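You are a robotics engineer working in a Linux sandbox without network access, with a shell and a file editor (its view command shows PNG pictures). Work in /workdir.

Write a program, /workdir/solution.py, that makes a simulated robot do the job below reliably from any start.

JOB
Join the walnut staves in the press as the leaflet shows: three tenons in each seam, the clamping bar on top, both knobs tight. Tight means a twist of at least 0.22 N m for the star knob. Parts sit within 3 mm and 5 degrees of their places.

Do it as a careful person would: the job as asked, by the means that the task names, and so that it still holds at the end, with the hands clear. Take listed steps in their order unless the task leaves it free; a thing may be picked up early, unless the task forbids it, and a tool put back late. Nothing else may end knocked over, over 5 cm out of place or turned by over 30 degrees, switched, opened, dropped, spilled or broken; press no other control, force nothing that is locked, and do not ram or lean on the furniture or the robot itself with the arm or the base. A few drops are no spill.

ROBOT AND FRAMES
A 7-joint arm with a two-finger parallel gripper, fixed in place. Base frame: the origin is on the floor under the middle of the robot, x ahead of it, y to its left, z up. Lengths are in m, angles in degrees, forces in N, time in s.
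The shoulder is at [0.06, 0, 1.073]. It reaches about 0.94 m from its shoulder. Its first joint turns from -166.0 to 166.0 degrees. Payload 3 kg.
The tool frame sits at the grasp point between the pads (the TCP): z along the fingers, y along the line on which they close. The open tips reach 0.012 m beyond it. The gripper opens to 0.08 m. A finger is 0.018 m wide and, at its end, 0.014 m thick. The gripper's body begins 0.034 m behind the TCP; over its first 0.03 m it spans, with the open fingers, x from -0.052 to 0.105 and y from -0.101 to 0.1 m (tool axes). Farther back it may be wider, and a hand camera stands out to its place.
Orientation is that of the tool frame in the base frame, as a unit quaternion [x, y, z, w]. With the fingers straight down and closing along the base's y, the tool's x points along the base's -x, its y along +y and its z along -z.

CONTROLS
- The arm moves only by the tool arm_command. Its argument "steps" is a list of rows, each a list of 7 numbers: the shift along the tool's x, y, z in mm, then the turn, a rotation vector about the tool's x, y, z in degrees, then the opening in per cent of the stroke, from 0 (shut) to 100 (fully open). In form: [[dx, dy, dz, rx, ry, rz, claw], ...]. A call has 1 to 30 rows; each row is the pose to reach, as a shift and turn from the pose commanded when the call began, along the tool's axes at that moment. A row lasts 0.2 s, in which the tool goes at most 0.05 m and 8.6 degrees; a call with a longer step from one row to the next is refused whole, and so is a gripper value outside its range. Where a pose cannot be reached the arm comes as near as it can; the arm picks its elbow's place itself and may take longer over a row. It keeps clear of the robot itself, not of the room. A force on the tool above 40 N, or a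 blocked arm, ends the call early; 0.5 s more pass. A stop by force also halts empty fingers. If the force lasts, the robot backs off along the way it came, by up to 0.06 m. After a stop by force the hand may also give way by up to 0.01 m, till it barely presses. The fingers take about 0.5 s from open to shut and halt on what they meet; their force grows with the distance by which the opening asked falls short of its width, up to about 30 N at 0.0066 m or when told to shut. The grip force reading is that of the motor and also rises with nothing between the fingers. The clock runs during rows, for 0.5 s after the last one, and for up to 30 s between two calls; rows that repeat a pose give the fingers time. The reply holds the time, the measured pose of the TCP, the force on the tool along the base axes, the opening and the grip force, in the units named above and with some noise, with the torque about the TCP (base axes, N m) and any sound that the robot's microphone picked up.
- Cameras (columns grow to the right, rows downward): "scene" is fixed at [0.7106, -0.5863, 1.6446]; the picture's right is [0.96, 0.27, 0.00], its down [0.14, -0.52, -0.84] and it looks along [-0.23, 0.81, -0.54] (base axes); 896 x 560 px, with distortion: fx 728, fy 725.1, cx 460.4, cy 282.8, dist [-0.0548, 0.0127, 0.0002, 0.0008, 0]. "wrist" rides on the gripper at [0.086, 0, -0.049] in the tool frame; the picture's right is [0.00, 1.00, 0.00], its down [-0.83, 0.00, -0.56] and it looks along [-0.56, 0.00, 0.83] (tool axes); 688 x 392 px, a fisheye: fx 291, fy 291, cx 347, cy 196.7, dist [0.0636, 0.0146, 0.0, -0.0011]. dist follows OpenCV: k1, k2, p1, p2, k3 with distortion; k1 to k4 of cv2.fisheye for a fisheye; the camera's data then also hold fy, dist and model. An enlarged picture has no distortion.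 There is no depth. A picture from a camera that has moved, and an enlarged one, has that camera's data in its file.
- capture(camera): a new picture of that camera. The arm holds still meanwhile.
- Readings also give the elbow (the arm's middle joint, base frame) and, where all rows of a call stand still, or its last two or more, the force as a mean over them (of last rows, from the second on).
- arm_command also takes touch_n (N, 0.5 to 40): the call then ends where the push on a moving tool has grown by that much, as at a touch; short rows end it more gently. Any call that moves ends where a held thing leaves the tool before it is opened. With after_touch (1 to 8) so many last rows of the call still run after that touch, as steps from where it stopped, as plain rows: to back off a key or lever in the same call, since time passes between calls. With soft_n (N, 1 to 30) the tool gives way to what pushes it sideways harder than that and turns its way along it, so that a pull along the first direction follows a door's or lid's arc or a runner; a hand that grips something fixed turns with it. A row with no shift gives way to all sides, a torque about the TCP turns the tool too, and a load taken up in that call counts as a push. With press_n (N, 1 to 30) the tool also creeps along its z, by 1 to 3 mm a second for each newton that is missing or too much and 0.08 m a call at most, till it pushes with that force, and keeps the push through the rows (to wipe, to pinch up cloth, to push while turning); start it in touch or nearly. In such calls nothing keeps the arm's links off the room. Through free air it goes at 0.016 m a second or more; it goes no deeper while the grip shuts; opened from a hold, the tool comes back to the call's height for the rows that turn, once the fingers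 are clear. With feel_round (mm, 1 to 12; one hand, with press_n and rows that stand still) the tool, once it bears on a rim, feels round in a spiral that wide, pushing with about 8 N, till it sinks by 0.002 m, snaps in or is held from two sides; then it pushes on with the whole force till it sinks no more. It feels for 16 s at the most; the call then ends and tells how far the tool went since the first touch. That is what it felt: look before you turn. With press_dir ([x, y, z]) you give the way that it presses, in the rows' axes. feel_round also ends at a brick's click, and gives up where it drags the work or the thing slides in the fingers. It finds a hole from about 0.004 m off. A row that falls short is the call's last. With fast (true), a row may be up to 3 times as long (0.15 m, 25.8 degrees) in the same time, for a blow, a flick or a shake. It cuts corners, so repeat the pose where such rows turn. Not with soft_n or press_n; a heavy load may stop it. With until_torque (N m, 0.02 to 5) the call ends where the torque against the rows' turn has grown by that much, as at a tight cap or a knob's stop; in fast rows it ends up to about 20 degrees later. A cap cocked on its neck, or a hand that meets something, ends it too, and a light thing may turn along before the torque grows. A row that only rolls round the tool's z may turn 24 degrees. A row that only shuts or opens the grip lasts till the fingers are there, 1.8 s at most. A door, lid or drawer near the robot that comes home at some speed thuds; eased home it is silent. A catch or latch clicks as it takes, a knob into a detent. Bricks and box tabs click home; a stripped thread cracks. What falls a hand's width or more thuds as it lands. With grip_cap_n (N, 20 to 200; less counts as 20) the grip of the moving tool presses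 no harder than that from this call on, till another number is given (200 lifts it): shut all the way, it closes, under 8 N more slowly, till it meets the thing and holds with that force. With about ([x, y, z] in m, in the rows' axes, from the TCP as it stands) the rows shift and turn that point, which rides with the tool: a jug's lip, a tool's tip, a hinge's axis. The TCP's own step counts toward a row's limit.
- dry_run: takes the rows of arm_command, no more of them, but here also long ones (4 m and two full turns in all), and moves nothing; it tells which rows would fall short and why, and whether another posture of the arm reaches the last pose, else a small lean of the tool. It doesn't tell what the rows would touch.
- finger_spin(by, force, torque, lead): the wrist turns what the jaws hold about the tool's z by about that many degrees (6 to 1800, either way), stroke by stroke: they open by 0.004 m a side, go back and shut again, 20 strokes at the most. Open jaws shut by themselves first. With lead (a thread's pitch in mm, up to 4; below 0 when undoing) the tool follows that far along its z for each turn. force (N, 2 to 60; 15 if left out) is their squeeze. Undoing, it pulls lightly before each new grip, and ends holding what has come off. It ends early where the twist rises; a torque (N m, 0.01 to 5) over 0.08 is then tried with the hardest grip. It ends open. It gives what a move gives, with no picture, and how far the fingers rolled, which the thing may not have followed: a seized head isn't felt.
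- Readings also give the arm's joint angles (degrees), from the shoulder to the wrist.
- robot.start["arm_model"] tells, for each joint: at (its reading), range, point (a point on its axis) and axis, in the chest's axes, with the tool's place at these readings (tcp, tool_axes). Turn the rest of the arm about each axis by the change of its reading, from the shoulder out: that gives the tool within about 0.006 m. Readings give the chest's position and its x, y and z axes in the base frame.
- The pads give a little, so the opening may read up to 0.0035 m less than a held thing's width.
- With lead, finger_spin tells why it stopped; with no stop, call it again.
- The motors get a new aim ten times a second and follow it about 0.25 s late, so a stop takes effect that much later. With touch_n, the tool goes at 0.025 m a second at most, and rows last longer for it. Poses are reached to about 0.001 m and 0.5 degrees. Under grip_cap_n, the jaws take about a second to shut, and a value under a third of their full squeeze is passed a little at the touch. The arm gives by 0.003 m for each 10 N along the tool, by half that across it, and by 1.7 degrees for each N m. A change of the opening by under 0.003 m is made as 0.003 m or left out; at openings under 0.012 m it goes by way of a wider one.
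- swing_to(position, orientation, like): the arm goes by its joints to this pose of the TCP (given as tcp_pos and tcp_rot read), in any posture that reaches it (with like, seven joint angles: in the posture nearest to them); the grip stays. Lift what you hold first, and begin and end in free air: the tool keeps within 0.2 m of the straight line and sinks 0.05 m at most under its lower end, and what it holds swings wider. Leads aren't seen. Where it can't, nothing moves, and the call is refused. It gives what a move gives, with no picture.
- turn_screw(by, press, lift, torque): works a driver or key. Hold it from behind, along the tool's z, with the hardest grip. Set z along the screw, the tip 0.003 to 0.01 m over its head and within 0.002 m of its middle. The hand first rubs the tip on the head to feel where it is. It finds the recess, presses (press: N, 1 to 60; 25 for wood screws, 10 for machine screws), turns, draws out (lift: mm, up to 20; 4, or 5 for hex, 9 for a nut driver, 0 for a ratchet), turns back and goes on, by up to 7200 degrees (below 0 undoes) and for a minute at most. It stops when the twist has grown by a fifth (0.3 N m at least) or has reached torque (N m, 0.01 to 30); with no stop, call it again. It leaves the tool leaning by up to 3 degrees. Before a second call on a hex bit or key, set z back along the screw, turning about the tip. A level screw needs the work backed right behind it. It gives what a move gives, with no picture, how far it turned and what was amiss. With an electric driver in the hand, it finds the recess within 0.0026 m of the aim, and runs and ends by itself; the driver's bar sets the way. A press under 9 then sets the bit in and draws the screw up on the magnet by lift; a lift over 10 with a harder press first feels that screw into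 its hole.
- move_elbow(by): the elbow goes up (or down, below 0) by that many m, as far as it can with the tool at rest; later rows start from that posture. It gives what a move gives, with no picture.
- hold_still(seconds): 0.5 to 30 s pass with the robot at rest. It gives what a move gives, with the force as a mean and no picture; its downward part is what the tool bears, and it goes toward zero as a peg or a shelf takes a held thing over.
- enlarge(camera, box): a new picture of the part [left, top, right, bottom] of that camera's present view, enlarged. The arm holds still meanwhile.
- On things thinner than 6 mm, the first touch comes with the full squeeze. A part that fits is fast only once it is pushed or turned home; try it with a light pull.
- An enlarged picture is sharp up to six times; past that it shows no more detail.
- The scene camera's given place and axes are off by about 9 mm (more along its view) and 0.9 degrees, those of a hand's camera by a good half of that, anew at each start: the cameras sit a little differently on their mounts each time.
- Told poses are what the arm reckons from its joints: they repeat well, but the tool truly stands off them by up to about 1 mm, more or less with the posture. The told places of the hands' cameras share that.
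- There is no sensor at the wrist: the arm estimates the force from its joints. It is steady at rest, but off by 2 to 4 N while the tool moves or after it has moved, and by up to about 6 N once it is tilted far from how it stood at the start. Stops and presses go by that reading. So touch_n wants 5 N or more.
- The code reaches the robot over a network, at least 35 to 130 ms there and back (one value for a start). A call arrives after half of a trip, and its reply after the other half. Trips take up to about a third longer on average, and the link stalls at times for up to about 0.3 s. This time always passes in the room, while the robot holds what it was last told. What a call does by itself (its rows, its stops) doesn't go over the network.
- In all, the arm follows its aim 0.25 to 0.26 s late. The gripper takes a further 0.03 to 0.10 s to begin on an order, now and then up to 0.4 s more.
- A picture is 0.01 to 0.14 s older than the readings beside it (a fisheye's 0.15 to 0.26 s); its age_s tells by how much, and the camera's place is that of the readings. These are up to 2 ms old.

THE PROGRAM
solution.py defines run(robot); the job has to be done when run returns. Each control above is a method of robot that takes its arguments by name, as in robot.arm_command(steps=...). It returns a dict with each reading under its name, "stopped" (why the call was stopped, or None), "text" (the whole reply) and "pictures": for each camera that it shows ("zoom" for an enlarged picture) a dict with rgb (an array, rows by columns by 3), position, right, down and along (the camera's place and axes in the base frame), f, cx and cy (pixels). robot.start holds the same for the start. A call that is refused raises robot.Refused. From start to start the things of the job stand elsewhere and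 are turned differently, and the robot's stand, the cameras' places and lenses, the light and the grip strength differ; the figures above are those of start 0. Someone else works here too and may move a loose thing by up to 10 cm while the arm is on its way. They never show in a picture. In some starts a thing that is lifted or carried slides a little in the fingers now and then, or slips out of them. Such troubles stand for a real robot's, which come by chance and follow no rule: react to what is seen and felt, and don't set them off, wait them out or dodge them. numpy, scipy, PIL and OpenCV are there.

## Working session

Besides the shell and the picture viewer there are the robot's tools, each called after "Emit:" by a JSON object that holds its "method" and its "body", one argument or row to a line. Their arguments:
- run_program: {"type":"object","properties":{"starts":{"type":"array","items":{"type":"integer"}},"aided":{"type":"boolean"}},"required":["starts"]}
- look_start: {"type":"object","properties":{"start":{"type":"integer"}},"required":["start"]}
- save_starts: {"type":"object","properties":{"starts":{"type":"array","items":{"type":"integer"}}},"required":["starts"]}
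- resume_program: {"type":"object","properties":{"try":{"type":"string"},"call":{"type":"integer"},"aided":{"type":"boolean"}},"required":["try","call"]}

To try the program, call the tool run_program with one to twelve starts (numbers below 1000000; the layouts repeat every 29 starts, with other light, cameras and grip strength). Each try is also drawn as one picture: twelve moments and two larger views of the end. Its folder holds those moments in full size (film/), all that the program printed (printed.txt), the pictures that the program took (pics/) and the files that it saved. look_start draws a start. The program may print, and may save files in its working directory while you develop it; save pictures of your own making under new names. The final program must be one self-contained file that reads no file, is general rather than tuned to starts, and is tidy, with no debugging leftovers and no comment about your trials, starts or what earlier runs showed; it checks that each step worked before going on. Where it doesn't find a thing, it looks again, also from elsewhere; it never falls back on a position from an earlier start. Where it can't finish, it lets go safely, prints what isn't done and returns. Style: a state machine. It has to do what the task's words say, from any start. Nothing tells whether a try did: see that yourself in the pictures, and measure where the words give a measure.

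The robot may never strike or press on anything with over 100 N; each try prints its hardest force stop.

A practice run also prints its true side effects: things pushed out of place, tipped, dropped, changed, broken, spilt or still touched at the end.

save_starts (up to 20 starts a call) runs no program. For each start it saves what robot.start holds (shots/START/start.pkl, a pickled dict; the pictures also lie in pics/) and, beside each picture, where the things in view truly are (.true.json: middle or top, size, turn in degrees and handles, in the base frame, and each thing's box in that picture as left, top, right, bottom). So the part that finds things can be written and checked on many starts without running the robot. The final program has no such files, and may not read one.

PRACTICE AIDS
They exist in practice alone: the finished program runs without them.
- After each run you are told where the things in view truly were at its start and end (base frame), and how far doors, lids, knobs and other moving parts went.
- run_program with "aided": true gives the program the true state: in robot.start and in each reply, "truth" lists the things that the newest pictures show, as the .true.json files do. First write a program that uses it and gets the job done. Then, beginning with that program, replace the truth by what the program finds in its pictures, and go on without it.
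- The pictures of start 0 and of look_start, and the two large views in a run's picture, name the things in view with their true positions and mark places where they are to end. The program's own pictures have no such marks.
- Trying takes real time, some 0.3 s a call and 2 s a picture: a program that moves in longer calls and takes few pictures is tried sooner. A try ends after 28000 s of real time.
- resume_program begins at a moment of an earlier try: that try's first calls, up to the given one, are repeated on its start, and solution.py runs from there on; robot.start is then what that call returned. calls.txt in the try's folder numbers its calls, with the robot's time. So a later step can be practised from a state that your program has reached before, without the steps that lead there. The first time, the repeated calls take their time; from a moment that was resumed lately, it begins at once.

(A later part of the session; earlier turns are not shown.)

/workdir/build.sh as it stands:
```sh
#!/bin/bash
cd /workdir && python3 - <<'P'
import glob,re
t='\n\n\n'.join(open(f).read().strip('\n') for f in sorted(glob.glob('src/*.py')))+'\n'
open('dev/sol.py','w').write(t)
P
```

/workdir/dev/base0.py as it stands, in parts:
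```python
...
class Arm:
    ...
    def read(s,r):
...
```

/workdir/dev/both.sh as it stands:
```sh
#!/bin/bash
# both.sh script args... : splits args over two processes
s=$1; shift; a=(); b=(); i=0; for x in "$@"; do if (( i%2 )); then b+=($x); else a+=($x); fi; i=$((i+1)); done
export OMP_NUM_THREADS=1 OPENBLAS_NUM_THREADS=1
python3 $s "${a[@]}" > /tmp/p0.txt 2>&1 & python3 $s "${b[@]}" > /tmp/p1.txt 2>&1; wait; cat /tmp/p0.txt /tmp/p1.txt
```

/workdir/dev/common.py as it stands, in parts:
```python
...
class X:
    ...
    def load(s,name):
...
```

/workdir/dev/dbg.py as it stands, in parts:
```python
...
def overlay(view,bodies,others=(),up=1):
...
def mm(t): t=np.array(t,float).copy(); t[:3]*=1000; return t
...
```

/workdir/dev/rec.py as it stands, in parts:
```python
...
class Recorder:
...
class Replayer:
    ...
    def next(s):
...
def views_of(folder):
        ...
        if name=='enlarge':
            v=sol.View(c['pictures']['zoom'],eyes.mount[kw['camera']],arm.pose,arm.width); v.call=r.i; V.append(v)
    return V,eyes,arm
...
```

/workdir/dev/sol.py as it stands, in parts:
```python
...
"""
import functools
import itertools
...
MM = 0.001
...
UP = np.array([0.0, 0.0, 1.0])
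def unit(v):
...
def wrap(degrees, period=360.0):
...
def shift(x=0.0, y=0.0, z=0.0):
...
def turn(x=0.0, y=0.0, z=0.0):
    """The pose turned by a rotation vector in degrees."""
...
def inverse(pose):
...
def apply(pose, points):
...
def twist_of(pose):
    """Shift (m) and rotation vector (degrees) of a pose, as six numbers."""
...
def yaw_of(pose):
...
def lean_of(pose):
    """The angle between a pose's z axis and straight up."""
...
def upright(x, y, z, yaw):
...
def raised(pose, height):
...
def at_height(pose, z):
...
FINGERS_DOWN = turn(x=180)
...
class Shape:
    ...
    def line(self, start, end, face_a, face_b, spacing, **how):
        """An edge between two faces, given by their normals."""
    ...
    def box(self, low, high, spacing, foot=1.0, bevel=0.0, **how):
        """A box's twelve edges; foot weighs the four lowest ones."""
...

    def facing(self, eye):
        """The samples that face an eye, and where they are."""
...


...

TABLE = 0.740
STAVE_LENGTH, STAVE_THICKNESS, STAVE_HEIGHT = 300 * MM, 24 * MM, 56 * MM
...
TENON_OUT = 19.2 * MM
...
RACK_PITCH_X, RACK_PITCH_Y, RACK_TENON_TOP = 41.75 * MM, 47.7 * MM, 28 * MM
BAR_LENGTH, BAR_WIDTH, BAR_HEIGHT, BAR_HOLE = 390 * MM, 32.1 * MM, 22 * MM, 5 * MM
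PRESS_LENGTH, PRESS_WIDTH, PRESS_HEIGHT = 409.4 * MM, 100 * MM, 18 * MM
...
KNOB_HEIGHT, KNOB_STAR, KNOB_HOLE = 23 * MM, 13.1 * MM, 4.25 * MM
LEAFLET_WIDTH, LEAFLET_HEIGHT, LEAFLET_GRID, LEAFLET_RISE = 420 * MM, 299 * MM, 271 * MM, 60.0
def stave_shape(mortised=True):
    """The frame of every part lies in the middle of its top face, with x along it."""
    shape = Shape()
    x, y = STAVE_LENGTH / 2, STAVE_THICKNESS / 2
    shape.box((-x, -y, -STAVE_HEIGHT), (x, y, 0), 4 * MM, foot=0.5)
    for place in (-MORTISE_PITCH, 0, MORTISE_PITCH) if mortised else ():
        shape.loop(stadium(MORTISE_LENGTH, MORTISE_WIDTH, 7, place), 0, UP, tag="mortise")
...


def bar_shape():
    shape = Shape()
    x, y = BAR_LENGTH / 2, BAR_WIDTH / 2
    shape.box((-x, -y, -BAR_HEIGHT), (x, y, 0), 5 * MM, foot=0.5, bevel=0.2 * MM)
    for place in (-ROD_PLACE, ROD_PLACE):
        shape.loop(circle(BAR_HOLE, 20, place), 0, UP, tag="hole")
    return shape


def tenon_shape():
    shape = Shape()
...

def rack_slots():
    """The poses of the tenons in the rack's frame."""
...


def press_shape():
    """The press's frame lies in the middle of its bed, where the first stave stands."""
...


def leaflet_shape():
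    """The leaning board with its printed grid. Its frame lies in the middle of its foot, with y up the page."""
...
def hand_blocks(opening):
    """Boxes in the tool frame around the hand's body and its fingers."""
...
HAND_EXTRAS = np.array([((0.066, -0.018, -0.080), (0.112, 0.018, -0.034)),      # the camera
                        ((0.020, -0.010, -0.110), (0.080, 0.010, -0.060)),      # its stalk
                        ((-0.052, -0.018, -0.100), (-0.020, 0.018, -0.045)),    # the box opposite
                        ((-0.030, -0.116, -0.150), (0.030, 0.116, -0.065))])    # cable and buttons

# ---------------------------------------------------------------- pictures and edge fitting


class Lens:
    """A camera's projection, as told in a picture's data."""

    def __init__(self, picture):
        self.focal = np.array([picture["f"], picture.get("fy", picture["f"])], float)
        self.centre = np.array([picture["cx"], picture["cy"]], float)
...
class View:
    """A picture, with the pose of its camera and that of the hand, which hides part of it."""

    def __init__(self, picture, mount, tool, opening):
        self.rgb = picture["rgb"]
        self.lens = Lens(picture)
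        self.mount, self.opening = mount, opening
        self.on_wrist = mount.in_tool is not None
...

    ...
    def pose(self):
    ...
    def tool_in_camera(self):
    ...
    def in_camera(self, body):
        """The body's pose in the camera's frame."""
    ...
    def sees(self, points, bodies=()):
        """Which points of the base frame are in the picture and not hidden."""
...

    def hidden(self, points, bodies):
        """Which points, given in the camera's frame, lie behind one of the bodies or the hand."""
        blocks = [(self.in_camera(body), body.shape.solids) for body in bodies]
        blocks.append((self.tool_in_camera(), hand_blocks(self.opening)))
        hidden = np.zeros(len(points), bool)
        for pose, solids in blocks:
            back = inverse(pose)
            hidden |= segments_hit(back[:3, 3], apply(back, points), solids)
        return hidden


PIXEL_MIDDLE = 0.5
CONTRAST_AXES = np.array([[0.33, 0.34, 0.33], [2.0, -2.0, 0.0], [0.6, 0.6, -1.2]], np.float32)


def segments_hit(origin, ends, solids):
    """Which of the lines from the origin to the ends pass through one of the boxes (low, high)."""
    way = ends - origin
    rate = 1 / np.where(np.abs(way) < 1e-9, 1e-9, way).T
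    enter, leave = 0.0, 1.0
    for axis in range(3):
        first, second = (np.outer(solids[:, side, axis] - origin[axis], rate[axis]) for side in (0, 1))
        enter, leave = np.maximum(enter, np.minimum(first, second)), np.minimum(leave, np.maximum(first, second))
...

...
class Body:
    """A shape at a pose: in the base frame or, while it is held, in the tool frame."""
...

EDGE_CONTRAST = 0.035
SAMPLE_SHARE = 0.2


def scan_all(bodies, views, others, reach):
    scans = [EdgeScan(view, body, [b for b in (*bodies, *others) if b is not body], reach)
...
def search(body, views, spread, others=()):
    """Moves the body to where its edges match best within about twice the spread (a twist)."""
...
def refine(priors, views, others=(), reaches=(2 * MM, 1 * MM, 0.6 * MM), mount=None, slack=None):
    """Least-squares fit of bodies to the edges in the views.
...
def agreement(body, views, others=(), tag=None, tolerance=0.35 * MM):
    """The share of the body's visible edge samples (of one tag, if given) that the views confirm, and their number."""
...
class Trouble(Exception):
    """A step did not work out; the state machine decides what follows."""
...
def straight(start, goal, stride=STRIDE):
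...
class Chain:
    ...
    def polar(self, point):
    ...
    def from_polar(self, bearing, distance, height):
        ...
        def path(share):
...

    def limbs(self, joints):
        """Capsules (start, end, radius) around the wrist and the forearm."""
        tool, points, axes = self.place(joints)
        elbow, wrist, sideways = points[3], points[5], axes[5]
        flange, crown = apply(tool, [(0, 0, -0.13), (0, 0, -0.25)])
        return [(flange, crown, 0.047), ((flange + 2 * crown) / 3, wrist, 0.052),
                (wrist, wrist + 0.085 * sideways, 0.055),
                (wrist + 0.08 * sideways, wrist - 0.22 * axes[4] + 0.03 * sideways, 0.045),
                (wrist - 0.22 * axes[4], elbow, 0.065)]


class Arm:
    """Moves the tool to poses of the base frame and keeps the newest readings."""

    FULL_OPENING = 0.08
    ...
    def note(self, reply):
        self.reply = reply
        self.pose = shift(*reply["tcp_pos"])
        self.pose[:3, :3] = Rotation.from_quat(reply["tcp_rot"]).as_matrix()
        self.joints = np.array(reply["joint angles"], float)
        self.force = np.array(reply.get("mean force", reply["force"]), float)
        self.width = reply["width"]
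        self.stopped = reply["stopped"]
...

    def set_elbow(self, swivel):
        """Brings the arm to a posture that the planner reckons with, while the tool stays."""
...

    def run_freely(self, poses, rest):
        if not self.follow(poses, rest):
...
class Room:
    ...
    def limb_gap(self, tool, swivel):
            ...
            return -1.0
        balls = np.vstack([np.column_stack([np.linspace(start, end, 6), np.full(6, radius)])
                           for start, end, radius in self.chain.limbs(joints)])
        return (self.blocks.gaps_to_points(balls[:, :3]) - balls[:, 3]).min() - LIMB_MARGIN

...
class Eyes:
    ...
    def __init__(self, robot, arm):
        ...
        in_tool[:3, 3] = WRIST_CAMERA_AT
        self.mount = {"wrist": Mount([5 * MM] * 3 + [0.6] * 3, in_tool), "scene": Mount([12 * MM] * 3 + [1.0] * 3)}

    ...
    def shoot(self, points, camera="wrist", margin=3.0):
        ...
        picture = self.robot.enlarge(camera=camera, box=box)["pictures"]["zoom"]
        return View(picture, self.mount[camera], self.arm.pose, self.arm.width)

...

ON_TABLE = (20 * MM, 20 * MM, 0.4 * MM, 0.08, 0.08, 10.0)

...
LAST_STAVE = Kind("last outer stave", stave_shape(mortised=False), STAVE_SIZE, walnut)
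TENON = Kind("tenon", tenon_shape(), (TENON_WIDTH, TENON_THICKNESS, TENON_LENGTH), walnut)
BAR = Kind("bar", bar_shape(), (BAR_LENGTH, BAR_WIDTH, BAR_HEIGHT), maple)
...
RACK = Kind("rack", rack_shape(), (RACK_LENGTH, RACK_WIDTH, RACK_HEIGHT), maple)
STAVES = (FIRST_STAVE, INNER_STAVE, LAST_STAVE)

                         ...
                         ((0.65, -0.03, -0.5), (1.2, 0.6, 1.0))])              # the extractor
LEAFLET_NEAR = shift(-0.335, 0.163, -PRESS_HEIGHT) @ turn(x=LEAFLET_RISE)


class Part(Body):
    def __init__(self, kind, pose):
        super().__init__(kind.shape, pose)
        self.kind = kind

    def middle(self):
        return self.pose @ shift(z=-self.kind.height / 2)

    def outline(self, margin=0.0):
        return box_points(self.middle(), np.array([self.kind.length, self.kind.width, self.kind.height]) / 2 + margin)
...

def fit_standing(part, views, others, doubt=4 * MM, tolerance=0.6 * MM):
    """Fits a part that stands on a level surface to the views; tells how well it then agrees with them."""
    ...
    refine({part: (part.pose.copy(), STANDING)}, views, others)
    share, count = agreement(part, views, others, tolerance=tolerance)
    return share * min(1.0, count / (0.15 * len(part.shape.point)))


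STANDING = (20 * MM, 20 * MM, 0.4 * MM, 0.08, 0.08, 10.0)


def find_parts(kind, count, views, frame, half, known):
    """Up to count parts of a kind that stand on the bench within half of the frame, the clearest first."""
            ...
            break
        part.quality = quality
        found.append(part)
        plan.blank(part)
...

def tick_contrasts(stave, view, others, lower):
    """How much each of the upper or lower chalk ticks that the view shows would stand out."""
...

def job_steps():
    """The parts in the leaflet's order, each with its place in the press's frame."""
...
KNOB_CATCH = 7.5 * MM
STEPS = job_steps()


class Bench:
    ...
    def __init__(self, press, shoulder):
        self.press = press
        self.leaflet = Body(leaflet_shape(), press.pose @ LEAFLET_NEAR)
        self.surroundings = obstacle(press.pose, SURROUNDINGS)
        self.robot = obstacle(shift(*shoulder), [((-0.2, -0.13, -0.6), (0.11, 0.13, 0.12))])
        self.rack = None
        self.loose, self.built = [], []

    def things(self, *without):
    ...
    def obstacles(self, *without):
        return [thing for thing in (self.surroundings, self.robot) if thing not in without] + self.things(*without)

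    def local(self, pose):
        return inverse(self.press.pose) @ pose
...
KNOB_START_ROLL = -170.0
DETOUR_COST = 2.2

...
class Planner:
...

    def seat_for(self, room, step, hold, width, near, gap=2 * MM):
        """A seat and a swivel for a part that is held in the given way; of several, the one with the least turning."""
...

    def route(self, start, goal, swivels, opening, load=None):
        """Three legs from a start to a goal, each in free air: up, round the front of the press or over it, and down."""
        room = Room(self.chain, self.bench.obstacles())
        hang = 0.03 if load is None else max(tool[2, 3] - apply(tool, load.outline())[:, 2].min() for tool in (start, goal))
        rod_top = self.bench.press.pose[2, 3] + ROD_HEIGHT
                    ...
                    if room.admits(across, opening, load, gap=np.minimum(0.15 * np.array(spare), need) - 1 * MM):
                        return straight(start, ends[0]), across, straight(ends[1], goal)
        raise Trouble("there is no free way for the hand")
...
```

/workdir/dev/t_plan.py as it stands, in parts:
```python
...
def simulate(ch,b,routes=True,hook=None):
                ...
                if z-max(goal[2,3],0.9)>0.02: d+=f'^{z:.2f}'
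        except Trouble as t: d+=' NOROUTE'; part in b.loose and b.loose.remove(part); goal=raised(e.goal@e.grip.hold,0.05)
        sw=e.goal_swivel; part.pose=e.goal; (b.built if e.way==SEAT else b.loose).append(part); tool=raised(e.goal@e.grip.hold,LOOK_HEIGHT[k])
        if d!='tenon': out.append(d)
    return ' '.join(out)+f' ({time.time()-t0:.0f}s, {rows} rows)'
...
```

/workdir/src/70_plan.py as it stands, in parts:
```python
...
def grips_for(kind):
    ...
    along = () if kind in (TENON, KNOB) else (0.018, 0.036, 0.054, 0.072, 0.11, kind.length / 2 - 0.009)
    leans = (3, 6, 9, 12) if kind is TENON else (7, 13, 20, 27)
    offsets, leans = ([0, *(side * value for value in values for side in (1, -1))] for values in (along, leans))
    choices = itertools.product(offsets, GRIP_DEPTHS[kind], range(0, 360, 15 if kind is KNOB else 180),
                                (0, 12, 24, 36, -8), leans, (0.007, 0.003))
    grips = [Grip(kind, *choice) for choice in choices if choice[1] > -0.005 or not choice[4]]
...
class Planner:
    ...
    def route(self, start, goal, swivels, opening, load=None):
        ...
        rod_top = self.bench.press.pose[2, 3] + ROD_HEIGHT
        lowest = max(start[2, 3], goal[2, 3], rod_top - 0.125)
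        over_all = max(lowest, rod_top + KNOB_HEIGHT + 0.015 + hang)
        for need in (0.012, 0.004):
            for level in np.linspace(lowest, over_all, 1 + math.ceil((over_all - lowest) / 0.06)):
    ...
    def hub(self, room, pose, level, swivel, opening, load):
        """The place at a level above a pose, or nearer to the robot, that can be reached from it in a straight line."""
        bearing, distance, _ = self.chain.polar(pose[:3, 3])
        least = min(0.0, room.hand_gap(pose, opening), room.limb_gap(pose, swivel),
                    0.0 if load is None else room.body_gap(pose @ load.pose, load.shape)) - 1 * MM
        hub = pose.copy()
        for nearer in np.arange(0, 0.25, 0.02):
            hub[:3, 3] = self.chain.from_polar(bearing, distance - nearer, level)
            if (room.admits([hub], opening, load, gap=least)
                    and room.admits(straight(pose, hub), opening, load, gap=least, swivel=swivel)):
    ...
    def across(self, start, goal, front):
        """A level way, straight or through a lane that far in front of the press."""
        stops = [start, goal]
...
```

```bash
cd /workdir && sed -i 's/else (7, 13, 20, 27)/else (7, 13, 20, 27, 35)/; s/(0, 12, 24, 36, -8), leans/(0, 12, 22, 32, -8), leans/' src/70_plan.py && sed -i 's/^SWIVELS = .*/SWIVELS = (0.0, 25.0, -25.0, 50.0, -50.0)/' src/45_room.py && python3 - <<'P'
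f='/workdir/dev/t_plan.py'; t=open(f).read()
t=t.replace("except Trouble as t: d+=' NOROUTE';","except Trouble as t:\n            d+=' NOROUTE'+('-go' if part in b.loose else '-carry')+str(mm(twist_of(b.local(tool)))[:3].round())+f'{yaw_of(b.local(tool)):.0f}'+str(mm(twist_of(b.local(e.goal@e.grip.hold)))[:3].round())+f'{yaw_of(b.local(e.goal@e.grip.hold)):.0f}'\n           ")
open(f,'w').write(t)
P
./build.sh; dev/both.sh dev/t_plan.py 28 5 13 18 | sort -n
```

```text
5 [bar carry -0.02,-0.09>0.12,0.16,0]^1.07 first tenons25 tenons50 inner tenons25 tenons25 inner tenonp-8d1s50 last  bars-25 knob NOROUTE-go[  0.   0. 349.]0[-174.    0.  272.]90 knob (12s, 995 rows)
13 [bar carry 0.01,-0.12>0.01,-0.14,-4] first inner innero-36 last  bar knob NOROUTE-go[  0.   0. 349.]0[-174.    0.  272.]120 knob (4s, 897 rows)
18 [bar carry -0.01,-0.10>0.12,0.16,0]^1.07 first inner innero-36^1.10 last  bars-25 knob knob NOROUTE-go[-174.    0.  327.]90[174.   0. 272.]60 (7s, 927 rows)
28 [knobp12k carry -0.05,0.14>-0.04,-0.17,0] [bar carry 0.03,-0.11>0.48,-0.02,-90] first innerl-7 innero-36p22l35d8s50^1.00 last  bar knob knob (40s, 1054 rows)
```

```bash
cd /workdir && python3 - <<'P'
def sub(f,a,b,n=1):
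    t=open(f).read(); assert a in t,(f,a); open(f,'w').write(t.replace(a,b) if n==0 else t.replace(a,b,n))
f='src/70_plan.py'
sub(f,'''        lowest = max(start[2, 3], goal[2, 3], rod_top - 0.125)
        over_all = max(lowest, rod_top + KNOB_HEIGHT + 0.015 + hang)
''','''        lowest = max(min(start[2, 3], goal[2, 3]), rod_top - 0.125)
        over_all = max(start[2, 3], goal[2, 3], rod_top + KNOB_HEIGHT + 0.015 + hang)
''')
sub(f,'''        for nearer in np.arange(0, 0.25, 0.02):
            hub[:3, 3] = self.chain.from_polar(bearing, distance - nearer, level)
''','''        for nearer in sorted(np.arange(-0.1, 0.25, 0.02), key=abs):
            hub[:3, 3] = self.chain.from_polar(bearing, distance - nearer, max(level, height))
''')
sub(f,"bearing, distance, _ = self.chain.polar(pose[:3, 3])\n        least","bearing, distance, height = self.chain.polar(pose[:3, 3])\n        least")
sub(f,'"""The place at a level above a pose, or nearer to the robot, that can be reached from it in a straight line."""','"""The place at a level or higher, above a pose or near that, which can be reached from it in a straight line."""')
sub(f,'"""A level way, straight','"""A way, straight')
P
./build.sh; dev/both.sh dev/t_plan.py $(seq 0 28) | sort -n | cut -c1-230; cat dev/exp2.py; cat runs/014*/printed.txt | head -60
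```

```text
0 [baro18 carry 0.02,-0.10>0.48,-0.02,-90] firsto-18 tenons25 inner innero-36p12 tenonl3s50 tenonl-3 tenonl9 last o-36 baro18 knob knob (11s, 1157 rows)
1 [baro18 carry -0.02,-0.10>0.24,-0.14,180]^1.07 first tenons25 inner innero72s-25^1.05 last  bar knob knob (13s, 1134 rows)
2 [bar carry 0.02,-0.11>0.04,-0.15,-3] first tenon^0.99 inner innero36s50^1.10 last  bar knob knob (5s, 1069 rows)
3 [knobp12l13d-1ks50 carry -0.18,0.09>-0.12,-0.08,120]^1.09 [bar carry -0.02,-0.12>0.36,-0.20,0] first innero-36 innero-54 last  bar knob knob (7s, 1073 rows)
4 [baro18p-8 carry -0.01,-0.10>0.36,-0.17,180]^1.07 firsto-18 innero-36 innero-36^1.10 last  bar^1.07 knob knob (7s, 1102 rows)
5 [bar carry -0.02,-0.09>0.12,0.16,0]^1.07 first tenons25 tenons50 inner tenons25 tenons25 inner tenonp-8d1s50 last  bars-25 knob knob (8s, 1031 rows)
6 [bar carry -0.02,-0.10>0.12,0.19,0]^1.07 first tenon^0.94 inner tenon^0.94 innero54 last  bars-25 knob knob (7s, 971 rows)
7 [knobp12ks25 carry -0.14,0.09>-0.12,-0.08,0]^1.08 [knob carry 0.03,0.11>0.12,-0.08,-120] first inner inner last  bar knob knob (23s, 1122 rows)
8 [knobp-8S50 carry 0.02,0.19>0.36,0.10,60] [bar carry -0.03,-0.12>-0.04,-0.13,1] first inner inner last  bar knob knobs25 (14s, 1064 rows)
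9 [bar carry -0.03,-0.11>0.52,-0.02,-90] firsto72l-7 inner innero54p22 last  bar knob knob (5s, 1034 rows)
10 [bar carry -0.02,-0.10>0.00,-0.14,-2] firsto-18 tenons25 inner innero-36^1.10 last  bar knob knob (6s, 1024 rows)
11 [knobp22d-1 carry -0.08,0.13>-0.08,-0.17,0]^0.99 [bar carry 0.00,-0.10>0.36,-0.20,0] first tenons25 innero-18 innero-54l13 tenonl3s50 last  bar knob knob (10s, 1082 rows)
12 [knobp-8d-1s50 carry -0.17,0.09>-0.24,-0.08,0]^1.08 [baro18S50 carry 0.03,-0.10>0.28,0.10,0]^1.07 first inner inner last  baro18s50^1.07 knob knob (13s, 1097 rows)
13 [bar carry 0.01,-0.12>0.01,-0.14,-4] first inner innero-36 last  bar knob knob (4s, 947 rows)
14 [knob carry 0.03,0.15>0.11,0.20,-94] [bar carry 0.02,-0.10>0.02,-0.14,-3] first tenon^0.99 tenon^0.99 inner tenon^0.99 tenon^0.99 inner^0.99 last  bar knob knobs-25 (14s, 1053 rows)
15 [knobs-25 carry 0.11,0.11>0.16,0.20,165] [knobS-25 carry -0.04,0.17>0.24,0.19,0] [bar carry 0.02,-0.13>0.03,-0.14,176] first tenon^0.99 inner tenon^0.99 tenon^0.99 inner^0.99 last  bar knobs-25 knobs-25 (25s, 1098 rows)
16 [bar carry -0.02,-0.11>-0.04,-0.14,-0] first tenons25 tenons50 tenons50 inner^1.10 innero-36 last  bar knob knob (6s, 1038 rows)
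17 [bar carry -0.04,-0.12>-0.04,-0.14,-1] first inner inner last  bar knob knob (4s, 996 rows)
18 [bar carry -0.01,-0.10>0.12,0.16,0]^1.07 first inner innero-36^1.10 last  bars-25 knob knob (7s, 972 rows)
19 [baro-36p-8l-13d-4 carry 0.00,0.07>0.12,0.19,0] firsto-18 tenons25 tenons25 inner innero-18^1.10 last  bars-25 knob knob (9s, 1056 rows)
20 [bar carry -0.00,-0.09>0.03,-0.15,-3] firsto-36 inner innero-18 last  bar knob knob (7s, 1077 rows)
21 [bar carry 0.01,-0.10>0.12,0.19,0]^1.07 first tenons25 tenons50 tenons50 inner tenons25 innero-18 last  bars-25 knob knob (6s, 1091 rows)
22 [baro18 carry -0.02,-0.11>0.20,-0.08,-0] first innero18d8 innero36 tenonl3 last  baro18 knob knob (12s, 1046 rows)
23 [knobp-8d-1s50 carry -0.08,0.12>-0.24,-0.08,180]^1.03 [bar carry 0.01,-0.11>0.01,-0.13,-178] firstd8 innerl-13s50^0.94 innero18l-13 tenonp-8d1 last  bar knob knob (10s, 1180 rows)
24 [bar carry 0.01,-0.12>0.01,-0.14,2] first innero36^1.10 innero36p12s50^1.05 last  bar knob knobs25 (12s, 1018 rows)
25 [bar carry 0.01,-0.10>0.52,-0.02,-90] first innero18s-50^1.10 innerl-7 last  bar knob knob (5s, 1011 rows)
26 [bar carry 0.06,-0.12>0.05,-0.14,3] firsto-18 inner innero36l-13s-50^1.10 last  bar knob knob (12s, 981 rows)
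27 [barS50 carry 0.05,-0.09>0.28,0.04,90]^1.07 firsto-18 innero18d8s25 innerl20 last  bars50^1.07 knob knob (12s, 940 rows)
28 [knobp12k carry -0.05,0.14>-0.04,-0.17,0] [bar carry 0.03,-0.11>0.48,-0.02,-90] first innerl-7 innero-36p22l35d8s50 last  bar knob knob (37s, 1031 rows)
from common import *
def main(robot):
    s=resume(robot,'/workdir/runs/009_start2','/workdir/runs/012_start2/k.pkl'); arm=s.arm; P=s.press.pose; ch=s.ch; knob=s.held
    def say(t): s.say(t)
    grip=shift(z=-0.004)@FINGERS_DOWN
    H=arm.pose.copy(); V=[]
    for a in (0,-90,-150):
        arm.move(H@turn(z=a),rest=4)
        V.append(s.eyes.shoot(np.vstack([apply(arm.pose,knob.outline(0.004)),box_points(P@shift(-ROD_PLACE,0,ROD_HEIGHT-0.01),(0.01,0.01,0.012))])))
        b=Body(s.press.shape,P.copy()); refine({b:(P,(2*MM,2*MM,1*MM,0.01,0.01,0.01)),knob:(knob.pose.copy(),HELD)},V[-1:]); print(a,'rod',s.inP(b.pose)[:3],'knob',mm(twist_of(grip@knob.pose)))
    b=Body(s.press.shape,P.copy()); refine({b:(P,(2*MM,2*MM,1*MM,0.01,0.01,0.01)),knob:(knob.pose.copy(),HELD)},V,slack=(0.1*MM,)*3+(0.02,)*3); print('all rod',s.inP(b.pose)[:3],'knob',mm(twist_of(grip@knob.pose)))
    cv2.imwrite('ov.png',np.hstack([overlay(v,[b,knob]) for v in V]))
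    rod=apply(b.pose,[-ROD_PLACE,0,ROD_HEIGHT])
    for d in ((0,0),(0.7,0),(-0.7,0),(0,0.7),(0,-0.7),(1.3,0),(-1.3,0),(0,1.3),(0,-1.3),(0,0)):
        T=arm.pose@knob.pose; T=upright(*rod,yaw_of(T))@shift(z=KNOB_HEIGHT); goal=T@inverse(knob.pose)
        g=goal@shift(d[0]*MM,d[1]*MM)
        arm.move(raised(g,0.003),rest=3); e0=mm(twist_of(inverse(goal)@arm.pose))
        arm.follow(arm.straight(arm.pose,raised(g,-0.012),0.002),rest=2,touch_n=7)
        print(d,'before',e0[:2],'after',mm(twist_of(inverse(goal)@arm.pose))[:3],arm.force,bool(arm.stopped),arm.width,arm.reply.get('heard'))
        ok=arm.follow(arm.straight(arm.pose,raised(arm.pose,0.012),0.003),rest=1,touch_n=7); print('      up',ok,arm.force)
        if not ok: break
0 rod [-0.403 -0.367  0.316] knob [ 0.077 -0.073  0.101 -0.436  0.265 60.066]
-90 rod [ 0.462  0.38  -0.502] knob [ 0.235 -0.046  0.172 -0.46   0.031 60.033]
-150 rod [ 0.033 -0.322 -1.165] knob [ 0.258 -0.02   0.206 -0.429  0.132 60.032]
all rod [ 0.276 -0.537 -1.459] knob [ 0.201 -0.045  0.165 -0.435  0.13  60.043]
(0, 0) before [-0.275 -0.607] after [ 0.343 -0.233  6.847] [-0.3  1.9 -0.4] True 0.0372 None
      up False [-1.3  1.9 -2.3]
real 20s, of that in calls 20s, 9 calls
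```

```bash
cd /workdir
cat dev/cal.py dev/t_survey.py; ls runs; cat runs/013*/printed.txt | head -40; python3 - <<'P'
import pickle
s,c=pickle.load(open('/workdir/runs/009_start2/rec.pkl','rb'))
print(s['arm_model']['range'])
for n,k,r in c[40:46]:
    print(n,{a:b for a,b in k.items() if a!='steps'},{a:b for a,b in r.items() if a not in('pictures',)})
P
```

```text
from dbg import *
import rec,time
SLACK=(0.3*MM,)*3+(0.03,)*3
def lock_on(view,body,spread):
    seen=Body(body.shape,body.pose.copy())
    search(seen,[view],spread)
    refine({seen:(seen.pose.copy(),(10*MM,10*MM,10*MM,0.7,0.7,2))},[view],reaches=(3*MM,1.5*MM))
    view.slack=inverse(view.told)@body.pose@inverse(seen.pose)@view.pose@inverse(view.mount.error)
def calibrate(f,verbose=True):
    V,eyes,arm=rec.views_of(f); P=pickle.load(open(f+'/P.pkl','rb'))
    W=[v for v in V if v.on_wrist]; C=W[-6:]; S=W[-9:-6]
    press=Body(press_shape(),P.copy()); m=eyes.mount['wrist']
    t=time.time()
    prior=(P.copy(),(15*MM,15*MM,0.5*MM,0.05,0.05,2))
    for v in [S[1]]+C: lock_on(v,press,(9*MM,9*MM,6*MM,0.4,0.4,0.8))
    refine({press:prior},[S[1]]+C,reaches=(3*MM,1.5*MM,1*MM,0.6*MM),mount=m,slack=SLACK)
    if verbose: print(f,'mount',mm(twist_of(m.error)),'press',mm(twist_of(press.pose))[[0,1,2,5]],np.array([agreement(press,[v])[0] for v in C]),round(time.time()-t,1))
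    if verbose: print('   slack',np.std([mm(twist_of(v.slack)) for v in C],axis=0))
    sc=[v for v in V if not v.on_wrist]
    if sc:
        v=sc[0]; lock_on(v,press,(12*MM,12*MM,12*MM,0.5,0.5,0.5))
        refine({press:(press.pose.copy(),(1e-6,)*3+(1e-4,)*3)},sc,reaches=(3*MM,2*MM,1*MM),mount=v.mount,slack=(1e-5,)*3+(1e-3,)*3)
        if verbose: print('   scene',mm(twist_of(v.mount.error)),agreement(press,sc,tolerance=0.7*MM))
    return V,eyes,arm,press
if __name__=='__main__':
    for f in sys.argv[1:]: calibrate(f)
from cal import *
L=pickle.load(open('dev/layouts.pkl','rb'))
def err(p,T):
    c=p.middle()[:3,3]; t=min(T,key=lambda t:np.linalg.norm(c-t['centre'])); return t['name'][:5],np.round((c-t['centre'])*1000,1),round(wrap(yaw_of(p.pose)-t['yaw'],p.kind.period),1)
for f in sys.argv[1:]:
    V,eyes,arm,press=calibrate(f,False); T=L[int(f.split('start')[1])%29][1]
    S=[v for v in V if v.on_wrist][-9:-6]; print(f)
    known=[press]; F=press.pose@shift(0,0.067)
    lf=Body(leaflet_shape(),press.pose@LEAFLET_NEAR)
    for kind,n in ((LAST_STAVE,4),(RACK,1),(BAR,1),(KNOB,2)):
        t=time.time(); parts=find_parts(kind,n,S,F,(0.62,0.34),known); known+=parts
        for p in parts:
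            oth=[k for k in known if k is not p]; x=''
            if kind is LAST_STAVE:
                d=mortise_darkness(p,S,oth)
                if d>0.25: p.kind,p.shape=INNER_STAVE,INNER_STAVE.shape; fit_standing(p,S,oth)
                x=(round(d,2),[np.round(sum([tick_contrasts(p,v,oth,lo) for v in S],[]),2).tolist() for lo in (0,1)])
            print('  ',kind.name[:5],round(p.quality,2),*(err(p,T) if kind is not RACK else [mm(twist_of(inverse(press.pose)@p.pose))]),x)
        if len(parts)<n: print('   t',round(time.time()-t,1),len(parts),'of',n)
003_start1
004_start1
005_start1
006_start1
007_start3
008_start0
008_start19
008_start22
008_start3
008_start5
008_start9
009_start2
010_start2
011_start2
012_start2
013_start2
014_start2
[0] start: P [-174.012    0.498  280.724] F [ 1.4 -0.4 -0.7] M [0.08 0.21 0.14] w 0.0372 20.7 stopped in row 9: the force on the tool  
       q7 -46.2 heard None 202.5
[1] press: P [-174.082    0.568  280.624] F [ 2.  -1.3  4.3] M [0.06 0.19 0.13] w 0.0372 20.7  
       q7 -46.2 heard None 203.9
[2] back: P [-175.211    0.564  271.524] F [-2.9  0.2  2.1] M [-0.07  0.25 -0.16] w 0.041 20.6  
       q7 -194.1 heard None 206.5
[3] fwd: P [-173.373    1.273  271.524] F [0.7 0.1 5.4] M [-0.21 -0.16 -0.1 ] w 0.0408 20.7  
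       q7 -134.9 heard None 207.9
[4] fwd: P [-171.887   -0.21   271.025] F [ 5.9 -6.4  6.2] M [-0.21  0.11  0.06] w 0.0408 21.2  
       q7 -75.5 heard None 209.2
[5] fwd: P [-172.38    -1.979  270.725] F [  6.1 -12.    5.8] M [0.05 0.15 0.1 ] w 0.0408 20.0  
       q7 -15.8 heard None 210.6
[6] fwd: P [-174.077   -2.263  270.525] F [  3.  -13.1   4.7] M [-0.02 -0.09  0.03] w 0.0408 21.0  
       q7 44.2 heard None 212.0
[7] fwd: P [-175.209   -1.275  270.124] F [-0.5 -5.   3.3] M [-0.29  0.08  0.03] w 0.0408 21.1  
       q7 103.3 heard None 213.3
[9] pull: P [-175.209   -1.275  270.124] F [-1.3 -3.2 -4. ] M [-0.22  0.2   0.01] w 0.0408 20.3  
       q7 103.3 heard None 215.8
    in hand [ 0.    -0.001  0.782 -0.162 -0.308 60.73 ] (np.float64(0.7022222222222223), np.int64(169))
[12] press: P [-175.209   -1.275  270.124] F [-0.5 -4.6  1.9] M [-0.25  0.16  0.03] w 0.0408 20.7  
       q7 103.3 heard None 217.4
[13] spin: P [-173.936   -0.85   268.224] F [-0.2  1.3 -0.8] M [-0.18  0.12  0.05] w 0.0619 0.0  
       q7 -73.0 heard None 254.0
ion: [-0.0, 0.0, 1.073]
chest axes: [[1.0, 0.0, 0.0], [0.0, 1.0, 0.0], [0.0, 0.0, 1.0]]
fingers rolled: 360.0
strokes: 4
real 43s, of that in calls 43s, 14 calls
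[[-164.0, 164.0], [-99.0, 99.0], [-164.0, 164.0], [6.0, 174.0], [-164.0, 164.0], [-33.0, 179.0], [-209.0, 119.0]]
arm_command {} {'stopped': None, 'text': "time_s: 79.4\ntcp_pos: [0.3545, 0.4407, 0.8339]\ntcp_rot: [0.382, 0.924, 0.001, -0.001]\nforce: [0.8, 2.7, -2.7]\nmean force: [0.9, 2.7, -2.82]\nmoment: [-0.18, 0.16, 0.07]\nwidth: 0.024\ngrasp_force: 21.4\njoint angles: [37.4, 21.5, 17.7, 131.1, -13.2, 28.9, 110.5]\nelbow: [0.1949, 0.1351, 1.3379]\njoints allow a turn about the tool's z of: [60.0, -350.0]\nchest position: [-0.0, 0.0, 1.073]\nchest axes: [[1.0, 0.0, 0.0], [0.0, 1.0, 0.0], [0.0, 0.0, 1.0]]", 'time_s': 79.4, 'tcp_pos': [0.3545, 0.4407, 0.8339], 'tcp_rot': [0.382, 0.924, 0.001, -0.001], 'force': [0.8, 2.7, -2.7], 'mean force': [0.9, 2.7, -2.82], 'moment': [-0.18, 0.16, 0.07], 'width': 0.024, 'grasp_force': 21.4, 'joint angles': [37.4, 21.5, 17.7, 131.1, -13.2, 28.9, 110.5], 'elbow': [0.1949, 0.1351, 1.3379], "joints allow a turn about the tool's z of": [60.0, -350.0], 'chest position': [-0.0, 0.0, 1.073], 'chest axes': [[1.0, 0.0, 0.0], [0.0, 1.0, 0.0], [0.0, 0.0, 1.0]]}
enlarge {'camera': 'wrist', 'box': [227, 128, 518, 374]} {'stopped': None, 'text': '1.96 times; it has an f, cx and cy of its own', '1.96 times; it has an f, cx and cy of its own': ''}
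arm_command {} {'stopped': None, 'text': "time_s: 80.9\ntcp_pos: [0.3548, 0.4407, 0.8244]\ntcp_rot: [0.382, 0.924, 0.0, 0.0]\nforce: [0.8, 3.6, -2.8]\nmean force: [0.84, 3.54, -2.88]\nmoment: [-0.29, 0.19, 0.1]\nwidth: 0.024\ngrasp_force: 21.0\njoint angles: [37.9, 22.9, 17.0, 130.9, -14.0, 27.8, 111.0]\nelbow: [0.1989, 0.139, 1.3331]\njoints allow a turn about the tool's z of: [60.0, -350.0]\nchest position: [-0.0, 0.0, 1.073]\nchest axes: [[1.0, 0.0, 0.0], [0.0, 1.0, 0.0], [0.0, 0.0, 1.0]]", 'time_s': 80.9, 'tcp_pos': [0.3548, 0.4407, 0.8244], 'tcp_rot': [0.382, 0.924, 0.0, 0.0], 'force': [0.8, 3.6, -2.8], 'mean force': [0.84, 3.54, -2.88], 'moment': [-0.29, 0.19, 0.1], 'width': 0.024, 'grasp_force': 21.0, 'joint angles': [37.9, 22.9, 17.0, 130.9, -14.0, 27.8, 111.0], 'elbow': [0.1989, 0.139, 1.3331], "joints allow a turn about the tool's z of": [60.0, -350.0], 'chest position': [-0.0, 0.0, 1.073], 'chest axes': [[1.0, 0.0, 0.0], [0.0, 1.0, 0.0], [0.0, 0.0, 1.0]]}
arm_command {} {'stopped': None, 'text': "time_s: 82.3\ntcp_pos: [0.3539, 0.4408, 0.8246]\ntcp_rot: [0.386, 0.923, 0.0, -0.005]\nforce: [1.5, 2.8, -3.0]\nmean force: [1.46, 2.83, -3.05]\nmoment: [-0.17, 0.21, 0.13]\nwidth: 0.024\ngrasp_force: 20.6\njoint angles: [37.5, 22.9, 17.4, 130.8, -13.2, 28.0, 110.8]\nelbow: [0.2, 0.1389, 1.334]\njoints allow a turn about the tool's z of: [60.0, -350.0]\nchest position: [-0.0, 0.0, 1.073]\nchest axes: [[1.0, 0.0, 0.0], [0.0, 1.0, 0.0], [0.0, 0.0, 1.0]]", 'time_s': 82.3, 'tcp_pos': [0.3539, 0.4408, 0.8246], 'tcp_rot': [0.386, 0.923, 0.0, -0.005], 'force': [1.5, 2.8, -3.0], 'mean force': [1.46, 2.83, -3.05], 'moment': [-0.17, 0.21, 0.13], 'width': 0.024, 'grasp_force': 20.6, 'joint angles': [37.5, 22.9, 17.4, 130.8, -13.2, 28.0, 110.8], 'elbow': [0.2, 0.1389, 1.334], "joints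 allow a turn about the tool's z of": [60.0, -350.0], 'chest position': [-0.0, 0.0, 1.073], 'chest axes': [[1.0, 0.0, 0.0], [0.0, 1.0, 0.0], [0.0, 0.0, 1.0]]}
arm_command {} {'stopped': None, 'text': "time_s: 83.7\ntcp_pos: [0.3547, 0.4415, 0.8248]\ntcp_rot: [0.382, 0.924, 0.0, -0.001]\nforce: [1.5, 2.4, -3.3]\nmean force: [1.46, 2.4, -3.29]\nmoment: [-0.13, 0.18, 0.06]\nwidth: 0.024\ngrasp_force: 21.0\njoint angles: [37.9, 22.9, 17.1, 130.7, -14.0, 28.0, 111.0]\nelbow: [0.2, 0.1391, 1.3328]\njoints allow a turn about the tool's z of: [60.0, -350.0]\nchest position: [-0.0, 0.0, 1.073]\nchest axes: [[1.0, 0.0, 0.0], [0.0, 1.0, 0.0], [0.0, 0.0, 1.0]]", 'time_s': 83.7, 'tcp_pos': [0.3547, 0.4415, 0.8248], 'tcp_rot': [0.382, 0.924, 0.0, -0.001], 'force': [1.5, 2.4, -3.3], 'mean force': [1.46, 2.4, -3.29], 'moment': [-0.13, 0.18, 0.06], 'width': 0.024, 'grasp_force': 21.0, 'joint angles': [37.9, 22.9, 17.1, 130.7, -14.0, 28.0, 111.0], 'elbow': [0.2, 0.1391, 1.3328], "joints allow a turn about the tool's z of": [60.0, -350.0], 'chest position': [-0.0, 0.0, 1.073], 'chest axes': [[1.0, 0.0, 0.0], [0.0, 1.0, 0.0], [0.0, 0.0, 1.0]]}
arm_command {} {'stopped': None, 'text': "time_s: 85.0\ntcp_pos: [0.3546, 0.4406, 0.8241]\ntcp_rot: [0.382, 0.924, 0.0, -0.001]\nforce: [0.9, 1.8, -3.2]\nmean force: [0.93, 1.82, -3.23]\nmoment: [-0.06, 0.18, 0.1]\nwidth: 0.024\ngrasp_force: 20.9\njoint angles: [37.9, 22.9, 17.0, 130.9, -14.0, 27.8, 111.0]\nelbow: [0.2, 0.1391, 1.3328]\njoints allow a turn about the tool's z of: [60.0, -350.0]\nchest position: [-0.0, 0.0, 1.073]\nchest axes: [[1.0, 0.0, 0.0], [0.0, 1.0, 0.0], [0.0, 0.0, 1.0]]", 'time_s': 85.0, 'tcp_pos': [0.3546, 0.4406, 0.8241], 'tcp_rot': [0.382, 0.924, 0.0, -0.001], 'force': [0.9, 1.8, -3.2], 'mean force': [0.93, 1.82, -3.23], 'moment':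 [-0.06, 0.18, 0.1], 'width': 0.024, 'grasp_force': 20.9, 'joint angles': [37.9, 22.9, 17.0, 130.9, -14.0, 27.8, 111.0], 'elbow': [0.2, 0.1391, 1.3328], "joints allow a turn about the tool's z of": [60.0, -350.0], 'chest position': [-0.0, 0.0, 1.073], 'chest axes': [[1.0, 0.0, 0.0], [0.0, 1.0, 0.0], [0.0, 0.0, 1.0]]}
```

```bash
cd /workdir && cat > dev/ed.py <<'E'
def sub(f,a,b,n=1):
    f='/workdir/'+f; t=open(f).read(); assert a in t,(f,a); assert n==0 or t.count(a)==1,(f,a,t.count(a)); open(f,'w').write(t.replace(a,b))
def cut(f,a,b,new=''):
    """replace from the start of a up to (not including) b; b=None -> end"""
    f='/workdir/'+f; t=open(f).read(); i=t.index(a); j=len(t) if b is None else t.index(b,i+1); open(f,'w').write(t[:i]+new+t[j:])
E
PYTHONPATH=dev python3 - <<'P'
from ed import *
# shapes: ends
sub('src/20_shapes.py','''    def facing(self, eye):''','''    def beam(self, length, width, height, **how):
        """A long box below the origin. Only its ends tell where it lies along its length, so they count for more."""
        self.box((-length / 2, -width / 2, -height), (length / 2, width / 2, 0), 4 * MM, foot=0.5, **how)
        ends = np.abs(self.tangent[:, 0]) < 0.5
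        self.tag[ends] = "end"
        self.weight[ends] *= 3

    def facing(self, eye):''')
sub('src/25_parts.py','''    x, y = STAVE_LENGTH / 2, STAVE_THICKNESS / 2
    shape.box((-x, -y, -STAVE_HEIGHT), (x, y, 0), 4 * MM, foot=0.5)
''','''    shape.beam(STAVE_LENGTH, STAVE_THICKNESS, STAVE_HEIGHT)
''')
sub('src/25_parts.py','''    x, y = BAR_LENGTH / 2, BAR_WIDTH / 2
    shape.box((-x, -y, -BAR_HEIGHT), (x, y, 0), 5 * MM, foot=0.5, bevel=0.2 * MM)
''','''    shape.beam(BAR_LENGTH, BAR_WIDTH, BAR_HEIGHT, bevel=0.2 * MM)
''')
sub('src/25_parts.py','''place), 0, UP, tag="hole")
    return shape


def tenon''','''place), 0, UP, tag="end")
    return shape


def tenon''')
cut('src/25_parts.py','def rack_slots','def press_shape','''RACK_SLOTS = [shift(i * RACK_PITCH_X, j * RACK_PITCH_Y, RACK_TENON_TOP) for i in (-1, 0, 1) for j in (-1, 0, 1)]


''')
sub('src/25_parts.py','TABLE = 0.740','''# ---------------------------------------------------------------- the kit's measures

TABLE = 0.740''')
# vision
f='src/30_vision.py'
sub(f,'''"""A picture, with the pose of its camera and that of the hand, which hides part of it."""

    def __init__(self, picture, mount, tool, opening):''','''"""A picture, with the pose of its camera, and the hand and the arm (as balls) that hide part of it."""

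    def __init__(self, picture, mount, tool, opening, balls):''')
sub(f,"self.mount, self.opening = mount, opening","self.mount, self.opening, self.balls = mount, opening, balls")
cut(f,'    def hidden(self, points, bodies):','def segments_hit','''    def hidden(self, points, bodies):
        """Which points, given in the camera's frame, lie behind one of the bodies or the robot."""
        blocks = [(self.in_camera(body), body.shape.solids) for body in bodies]
        blocks.append((self.tool_in_camera(), hand_blocks(self.opening)))
        if self.on_wrist:
            return behind_blocks(np.zeros(3), points, blocks)
        centres, radii = apply(inverse(self.pose), self.balls[:, :3]), self.balls[:, 3]
        along = np.clip(unit(points) @ centres.T, 0, np.linalg.norm(points, axis=1)[:, None])
        behind_arm = np.any(np.linalg.norm(along[..., None] * unit(points)[:, None] - centres, axis=2) < radii, axis=1)
        return behind_arm | behind_blocks(np.zeros(3), points, [*blocks, (self.tool_in_camera(), HAND_EXTRAS)])


def behind_blocks(eye, points, blocks):
    """Which points an eye cannot see for the blocks: pairs of a pose and boxes in its frame."""
    hidden = np.zeros(len(points), bool)
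    for pose, solids in blocks:
        back = inverse(pose)
        hidden |= segments_hit(apply(back, eye), apply(back, points), solids)
    return hidden


''')
sub(f,'''# ---------------------------------------------------------------- pictures and edge fitting

''','''# ---------------------------------------------------------------- pictures and edge fitting

PIXEL_MIDDLE = 0.5
CONTRAST_AXES = np.array([[0.33, 0.34, 0.33], [2.0, -2.0, 0.0], [0.6, 0.6, -1.2]], np.float32)
EDGE_CONTRAST = 0.035
SAMPLE_SHARE = 0.2

''')
sub(f,'''EDGE_CONTRAST = 0.035
SAMPLE_SHARE = 0.2


def scan_all''','def scan_all')
sub(f,'''count




def lock_on''','''count


def lock_on''')
# arm
f='src/40_arm.py'
cut(f,'    def limbs(self, joints):','class Arm','''    def limbs(self, joints):
        """Balls (x, y, z, radius) that fill the wrist, the forearm and, last, the upper arm and the base."""
        tool, points, axes = self.place(joints)
        elbow, wrist, sideways = points[3], points[5], axes[5]
        flange, crown = apply(tool, [(0, 0, -0.13), (0, 0, -0.25)])
        capsules = [(flange, crown, 0.047), ((flange + 2 * crown) / 3, wrist, 0.052),
                    (wrist, wrist + 0.085 * sideways, 0.055),
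                    (wrist + 0.08 * sideways, wrist - 0.22 * axes[4] + 0.03 * sideways, 0.045),
                    (wrist - 0.22 * axes[4], elbow, 0.065),
                    (elbow, self.shoulder, 0.11), (self.shoulder, self.shoulder - 0.33 * UP, 0.11)]
        return np.vstack([np.column_stack([np.linspace(start, end, 6), np.full(6, radius)]) for start, end, radius in capsules])


''')
cut(f,'    def set_elbow','    def run_freely','''    def touch(self, *goals, force=8.0):
        """Slow straight moves that end at a touch. Tells how far from the last goal the tool has stayed."""
        legs = zip([self.pose, *goals], goals)
        self.follow([pose for start, goal in legs for pose in straight(start, goal, 0.005)], rest=2, touch_n=force)
        return np.linalg.norm(self.pose[:3, 3] - goals[-1][:3, 3])

    def press(self, force, way, rows=5, **options):
        """Pushes with a force along a direction of the base frame."""
        self.command([np.eye(4)] * rows, press_n=force, press_dir=(way @ self.pose[:3, :3]).tolist(), **options)

    def roll(self, angle, **options):
        """Turns the hand about its own axis. Tells whether it came to the end."""
        angles = np.linspace(0, angle, 1 + math.ceil(abs(angle) / 23))[1:]
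        return self.follow([self.pose @ turn(z=part) for part in angles], **options)

    def travel(self, route):
        """Takes a planned route, with the elbow up on its middle leg."""
        rise, across, drop, swivel = route
        if self.swivel:
            self.run_freely(rise)
            self.set_elbow(0.0)
            rise = []
        self.run_freely([*rise, *across])
        self.set_elbow(swivel)
        self.run_freely(drop, rest=3)

    def set_elbow(self, swivel):
        """Brings the elbow to where the planner reckons with it, in steps so small that the tool stays."""
        self.swivel, chain, pose = swivel, self.chain, self.pose
        joints = chain.solve(pose, swivel)
        if joints is None or np.linalg.norm(chain.place(joints)[1][3] - chain.place(self.joints)[1][3]) < 0.025:
            return
        stray = np.linalg.norm(chain.place((joints + self.joints) / 2)[0][:3, 3] - pose[:3, 3])
        for step in np.linspace(self.joints[2], swivel, 1 + math.ceil(math.sqrt(stray / 0.005)))[1:]:
            like = chain.solve(pose, step)
            if like is not None:
                self.note(self.robot.swing_to(position=pose[:3, 3].tolist(), like=like.tolist(),
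                                              orientation=Rotation.from_matrix(pose[:3, :3]).as_quat().tolist()))

''')
sub(f,'def run_freely(self, poses, rest):','def run_freely(self, poses, rest=0):')
sub(f,"        self.reply = reply\n","")
sub(f,'''        self.force = np.array(reply.get("mean force", reply["force"]), float)
''','')
f='src/45_room.py'
cut(f,'        balls = np.vstack','        return (self.blocks.gaps_to_points','        balls = self.chain.limbs(joints)[:-12]\n')
sub('src/50_eyes.py','self.arm.pose, self.arm.width)','self.arm.pose, self.arm.width, self.arm.chain.limbs(self.arm.joints))')
f='src/70_plan.py'
sub(f,'''    def route(self, start, goal, swivels, opening, load=None):
        """Three legs from a start to a goal, each in free air: up, round the front of the press or over it, and down."""
        room = Room(self.chain, self.bench.obstacles())
''','''    def destination(self, errand, near):
        """Brings an errand's goal into line with how its part truly lies in the hand."""
        part, width = errand.part, errand.grip.width
        room, hold = Room(self.chain, self.bench.obstacles()), inverse(part.pose)
        seat = errand.way == SEAT and self.seat_for(room, len(self.bench.built), hold, width, near, gap=0.0)
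        if seat:
            errand.goal, errand.goal_swivel = seat
            return
        planned = [errand.goal] if errand.way == CARRY else []
        others = (pose @ turn(z=yaw) for pose, _ in self.free_places(Part(part.kind, near @ part.pose))
                  for yaw in np.arange(0, 360, part.kind.period))
        for gap, pose in itertools.chain(zip([-1 * MM], planned), zip(itertools.repeat(8 * MM), others)):
            swivel = room.swivel_for(column_over(pose @ hold, LOOK_HEIGHT[part.kind]), width + 0.014, gap=min(gap, 1 * MM))
            if swivel is not None:
                errand.goal, errand.goal_swivel, errand.way = pose, swivel, CARRY
                return
        raise Trouble(f"there is no place for the {part.kind.name}")

    def route(self, arm, goal, swivel=0.0):
        """Three legs to a goal in free air: up, round the front of the press or over it, and down."""
        room, load = Room(self.chain, self.bench.obstacles()), self.bench.held
        start, swivels, opening = arm.pose, (arm.swivel, swivel), max(arm.opening, arm.width)
''')
sub(f,'return straight(start, ends[0]), across, straight(ends[1], goal)','return straight(start, ends[0]), across, straight(ends[1], goal), swivel')
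f='src/60_bench.py'
sub(f,'''TENON = Kind(''','''MORTISED_STAVE = Kind("stave with mortises", stave_shape(), STAVE_SIZE, walnut)
TENON = Kind(''')
sub(f,'STAVES = (FIRST_STAVE, INNER_STAVE, LAST_STAVE)','STAVES = (FIRST_STAVE, INNER_STAVE, LAST_STAVE, MORTISED_STAVE)')
sub(f,"        part.quality = quality\n","")
sub(f,'''    share, count = agreement(part, views, others, tolerance=tolerance)
    return share * min(1.0, count / (0.15 * len(part.shape.point)))


STANDING = (20 * MM, 20 * MM, 0.4 * MM, 0.08, 0.08, 10.0)
''','''    return quality_of(part, views, others, tolerance)


def quality_of(part, views, others, tolerance=0.6 * MM):
    """How well the views confirm a part's pose, from 0 to 1. Its ends have to be confirmed as well."""
    share, count = agreement(part, views, others, tolerance=tolerance)
    end_share, end_count = agreement(part, views, others, "end", 1.5 * tolerance)
    return min(share * min(1.0, count / (0.15 * len(part.shape.point))), end_share + 0.2 if end_count > 3 else 1.0)
''')
sub(f,'''def fit_standing(''','''STANDING = (20 * MM, 20 * MM, 0.4 * MM, 0.08, 0.08, 10.0)


def fit_standing(''')
cut(f,'def tick_contrasts','def job_steps','''def tick_ratios(stave, view, others):
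    """For each upper chalk tick that the view shows clearly, how the tick below it compares."""
    ratios = []
    for pair in zip(tick_points(stave, False), tick_points(stave, True)):
        if all(view.sees(points[::7, ::20].reshape(-1, 3), [stave, *others]).all() for points in pair):
            profiles = [brightness(view, points).mean(axis=0) for points in pair]
            upper, lower = (np.max(profile[12:29] - (profile[4:21] + profile[20:37]) / 2) for profile in profiles)
            if upper > 0.05:
                ratios.append(lower / upper)
    return ratios


''')
sub(f,'''        self.rack = None
        self.loose, self.built = [], []
''','''        self.rack = self.held = None
        self.loose, self.built = [], []
''')
sub(f,'''        self.leaflet = Body(leaflet_shape(), press.pose @ LEAFLET_NEAR)
''','''        self.leaflet = None
''')
sub(f,'''    def local(self, pose):''','''    def in_view(self, *without):
        """All that may hide something from a camera."""
        return self.things(*without) + [part for part in [self.held] if part not in (None, *without)]

    def missing(self):
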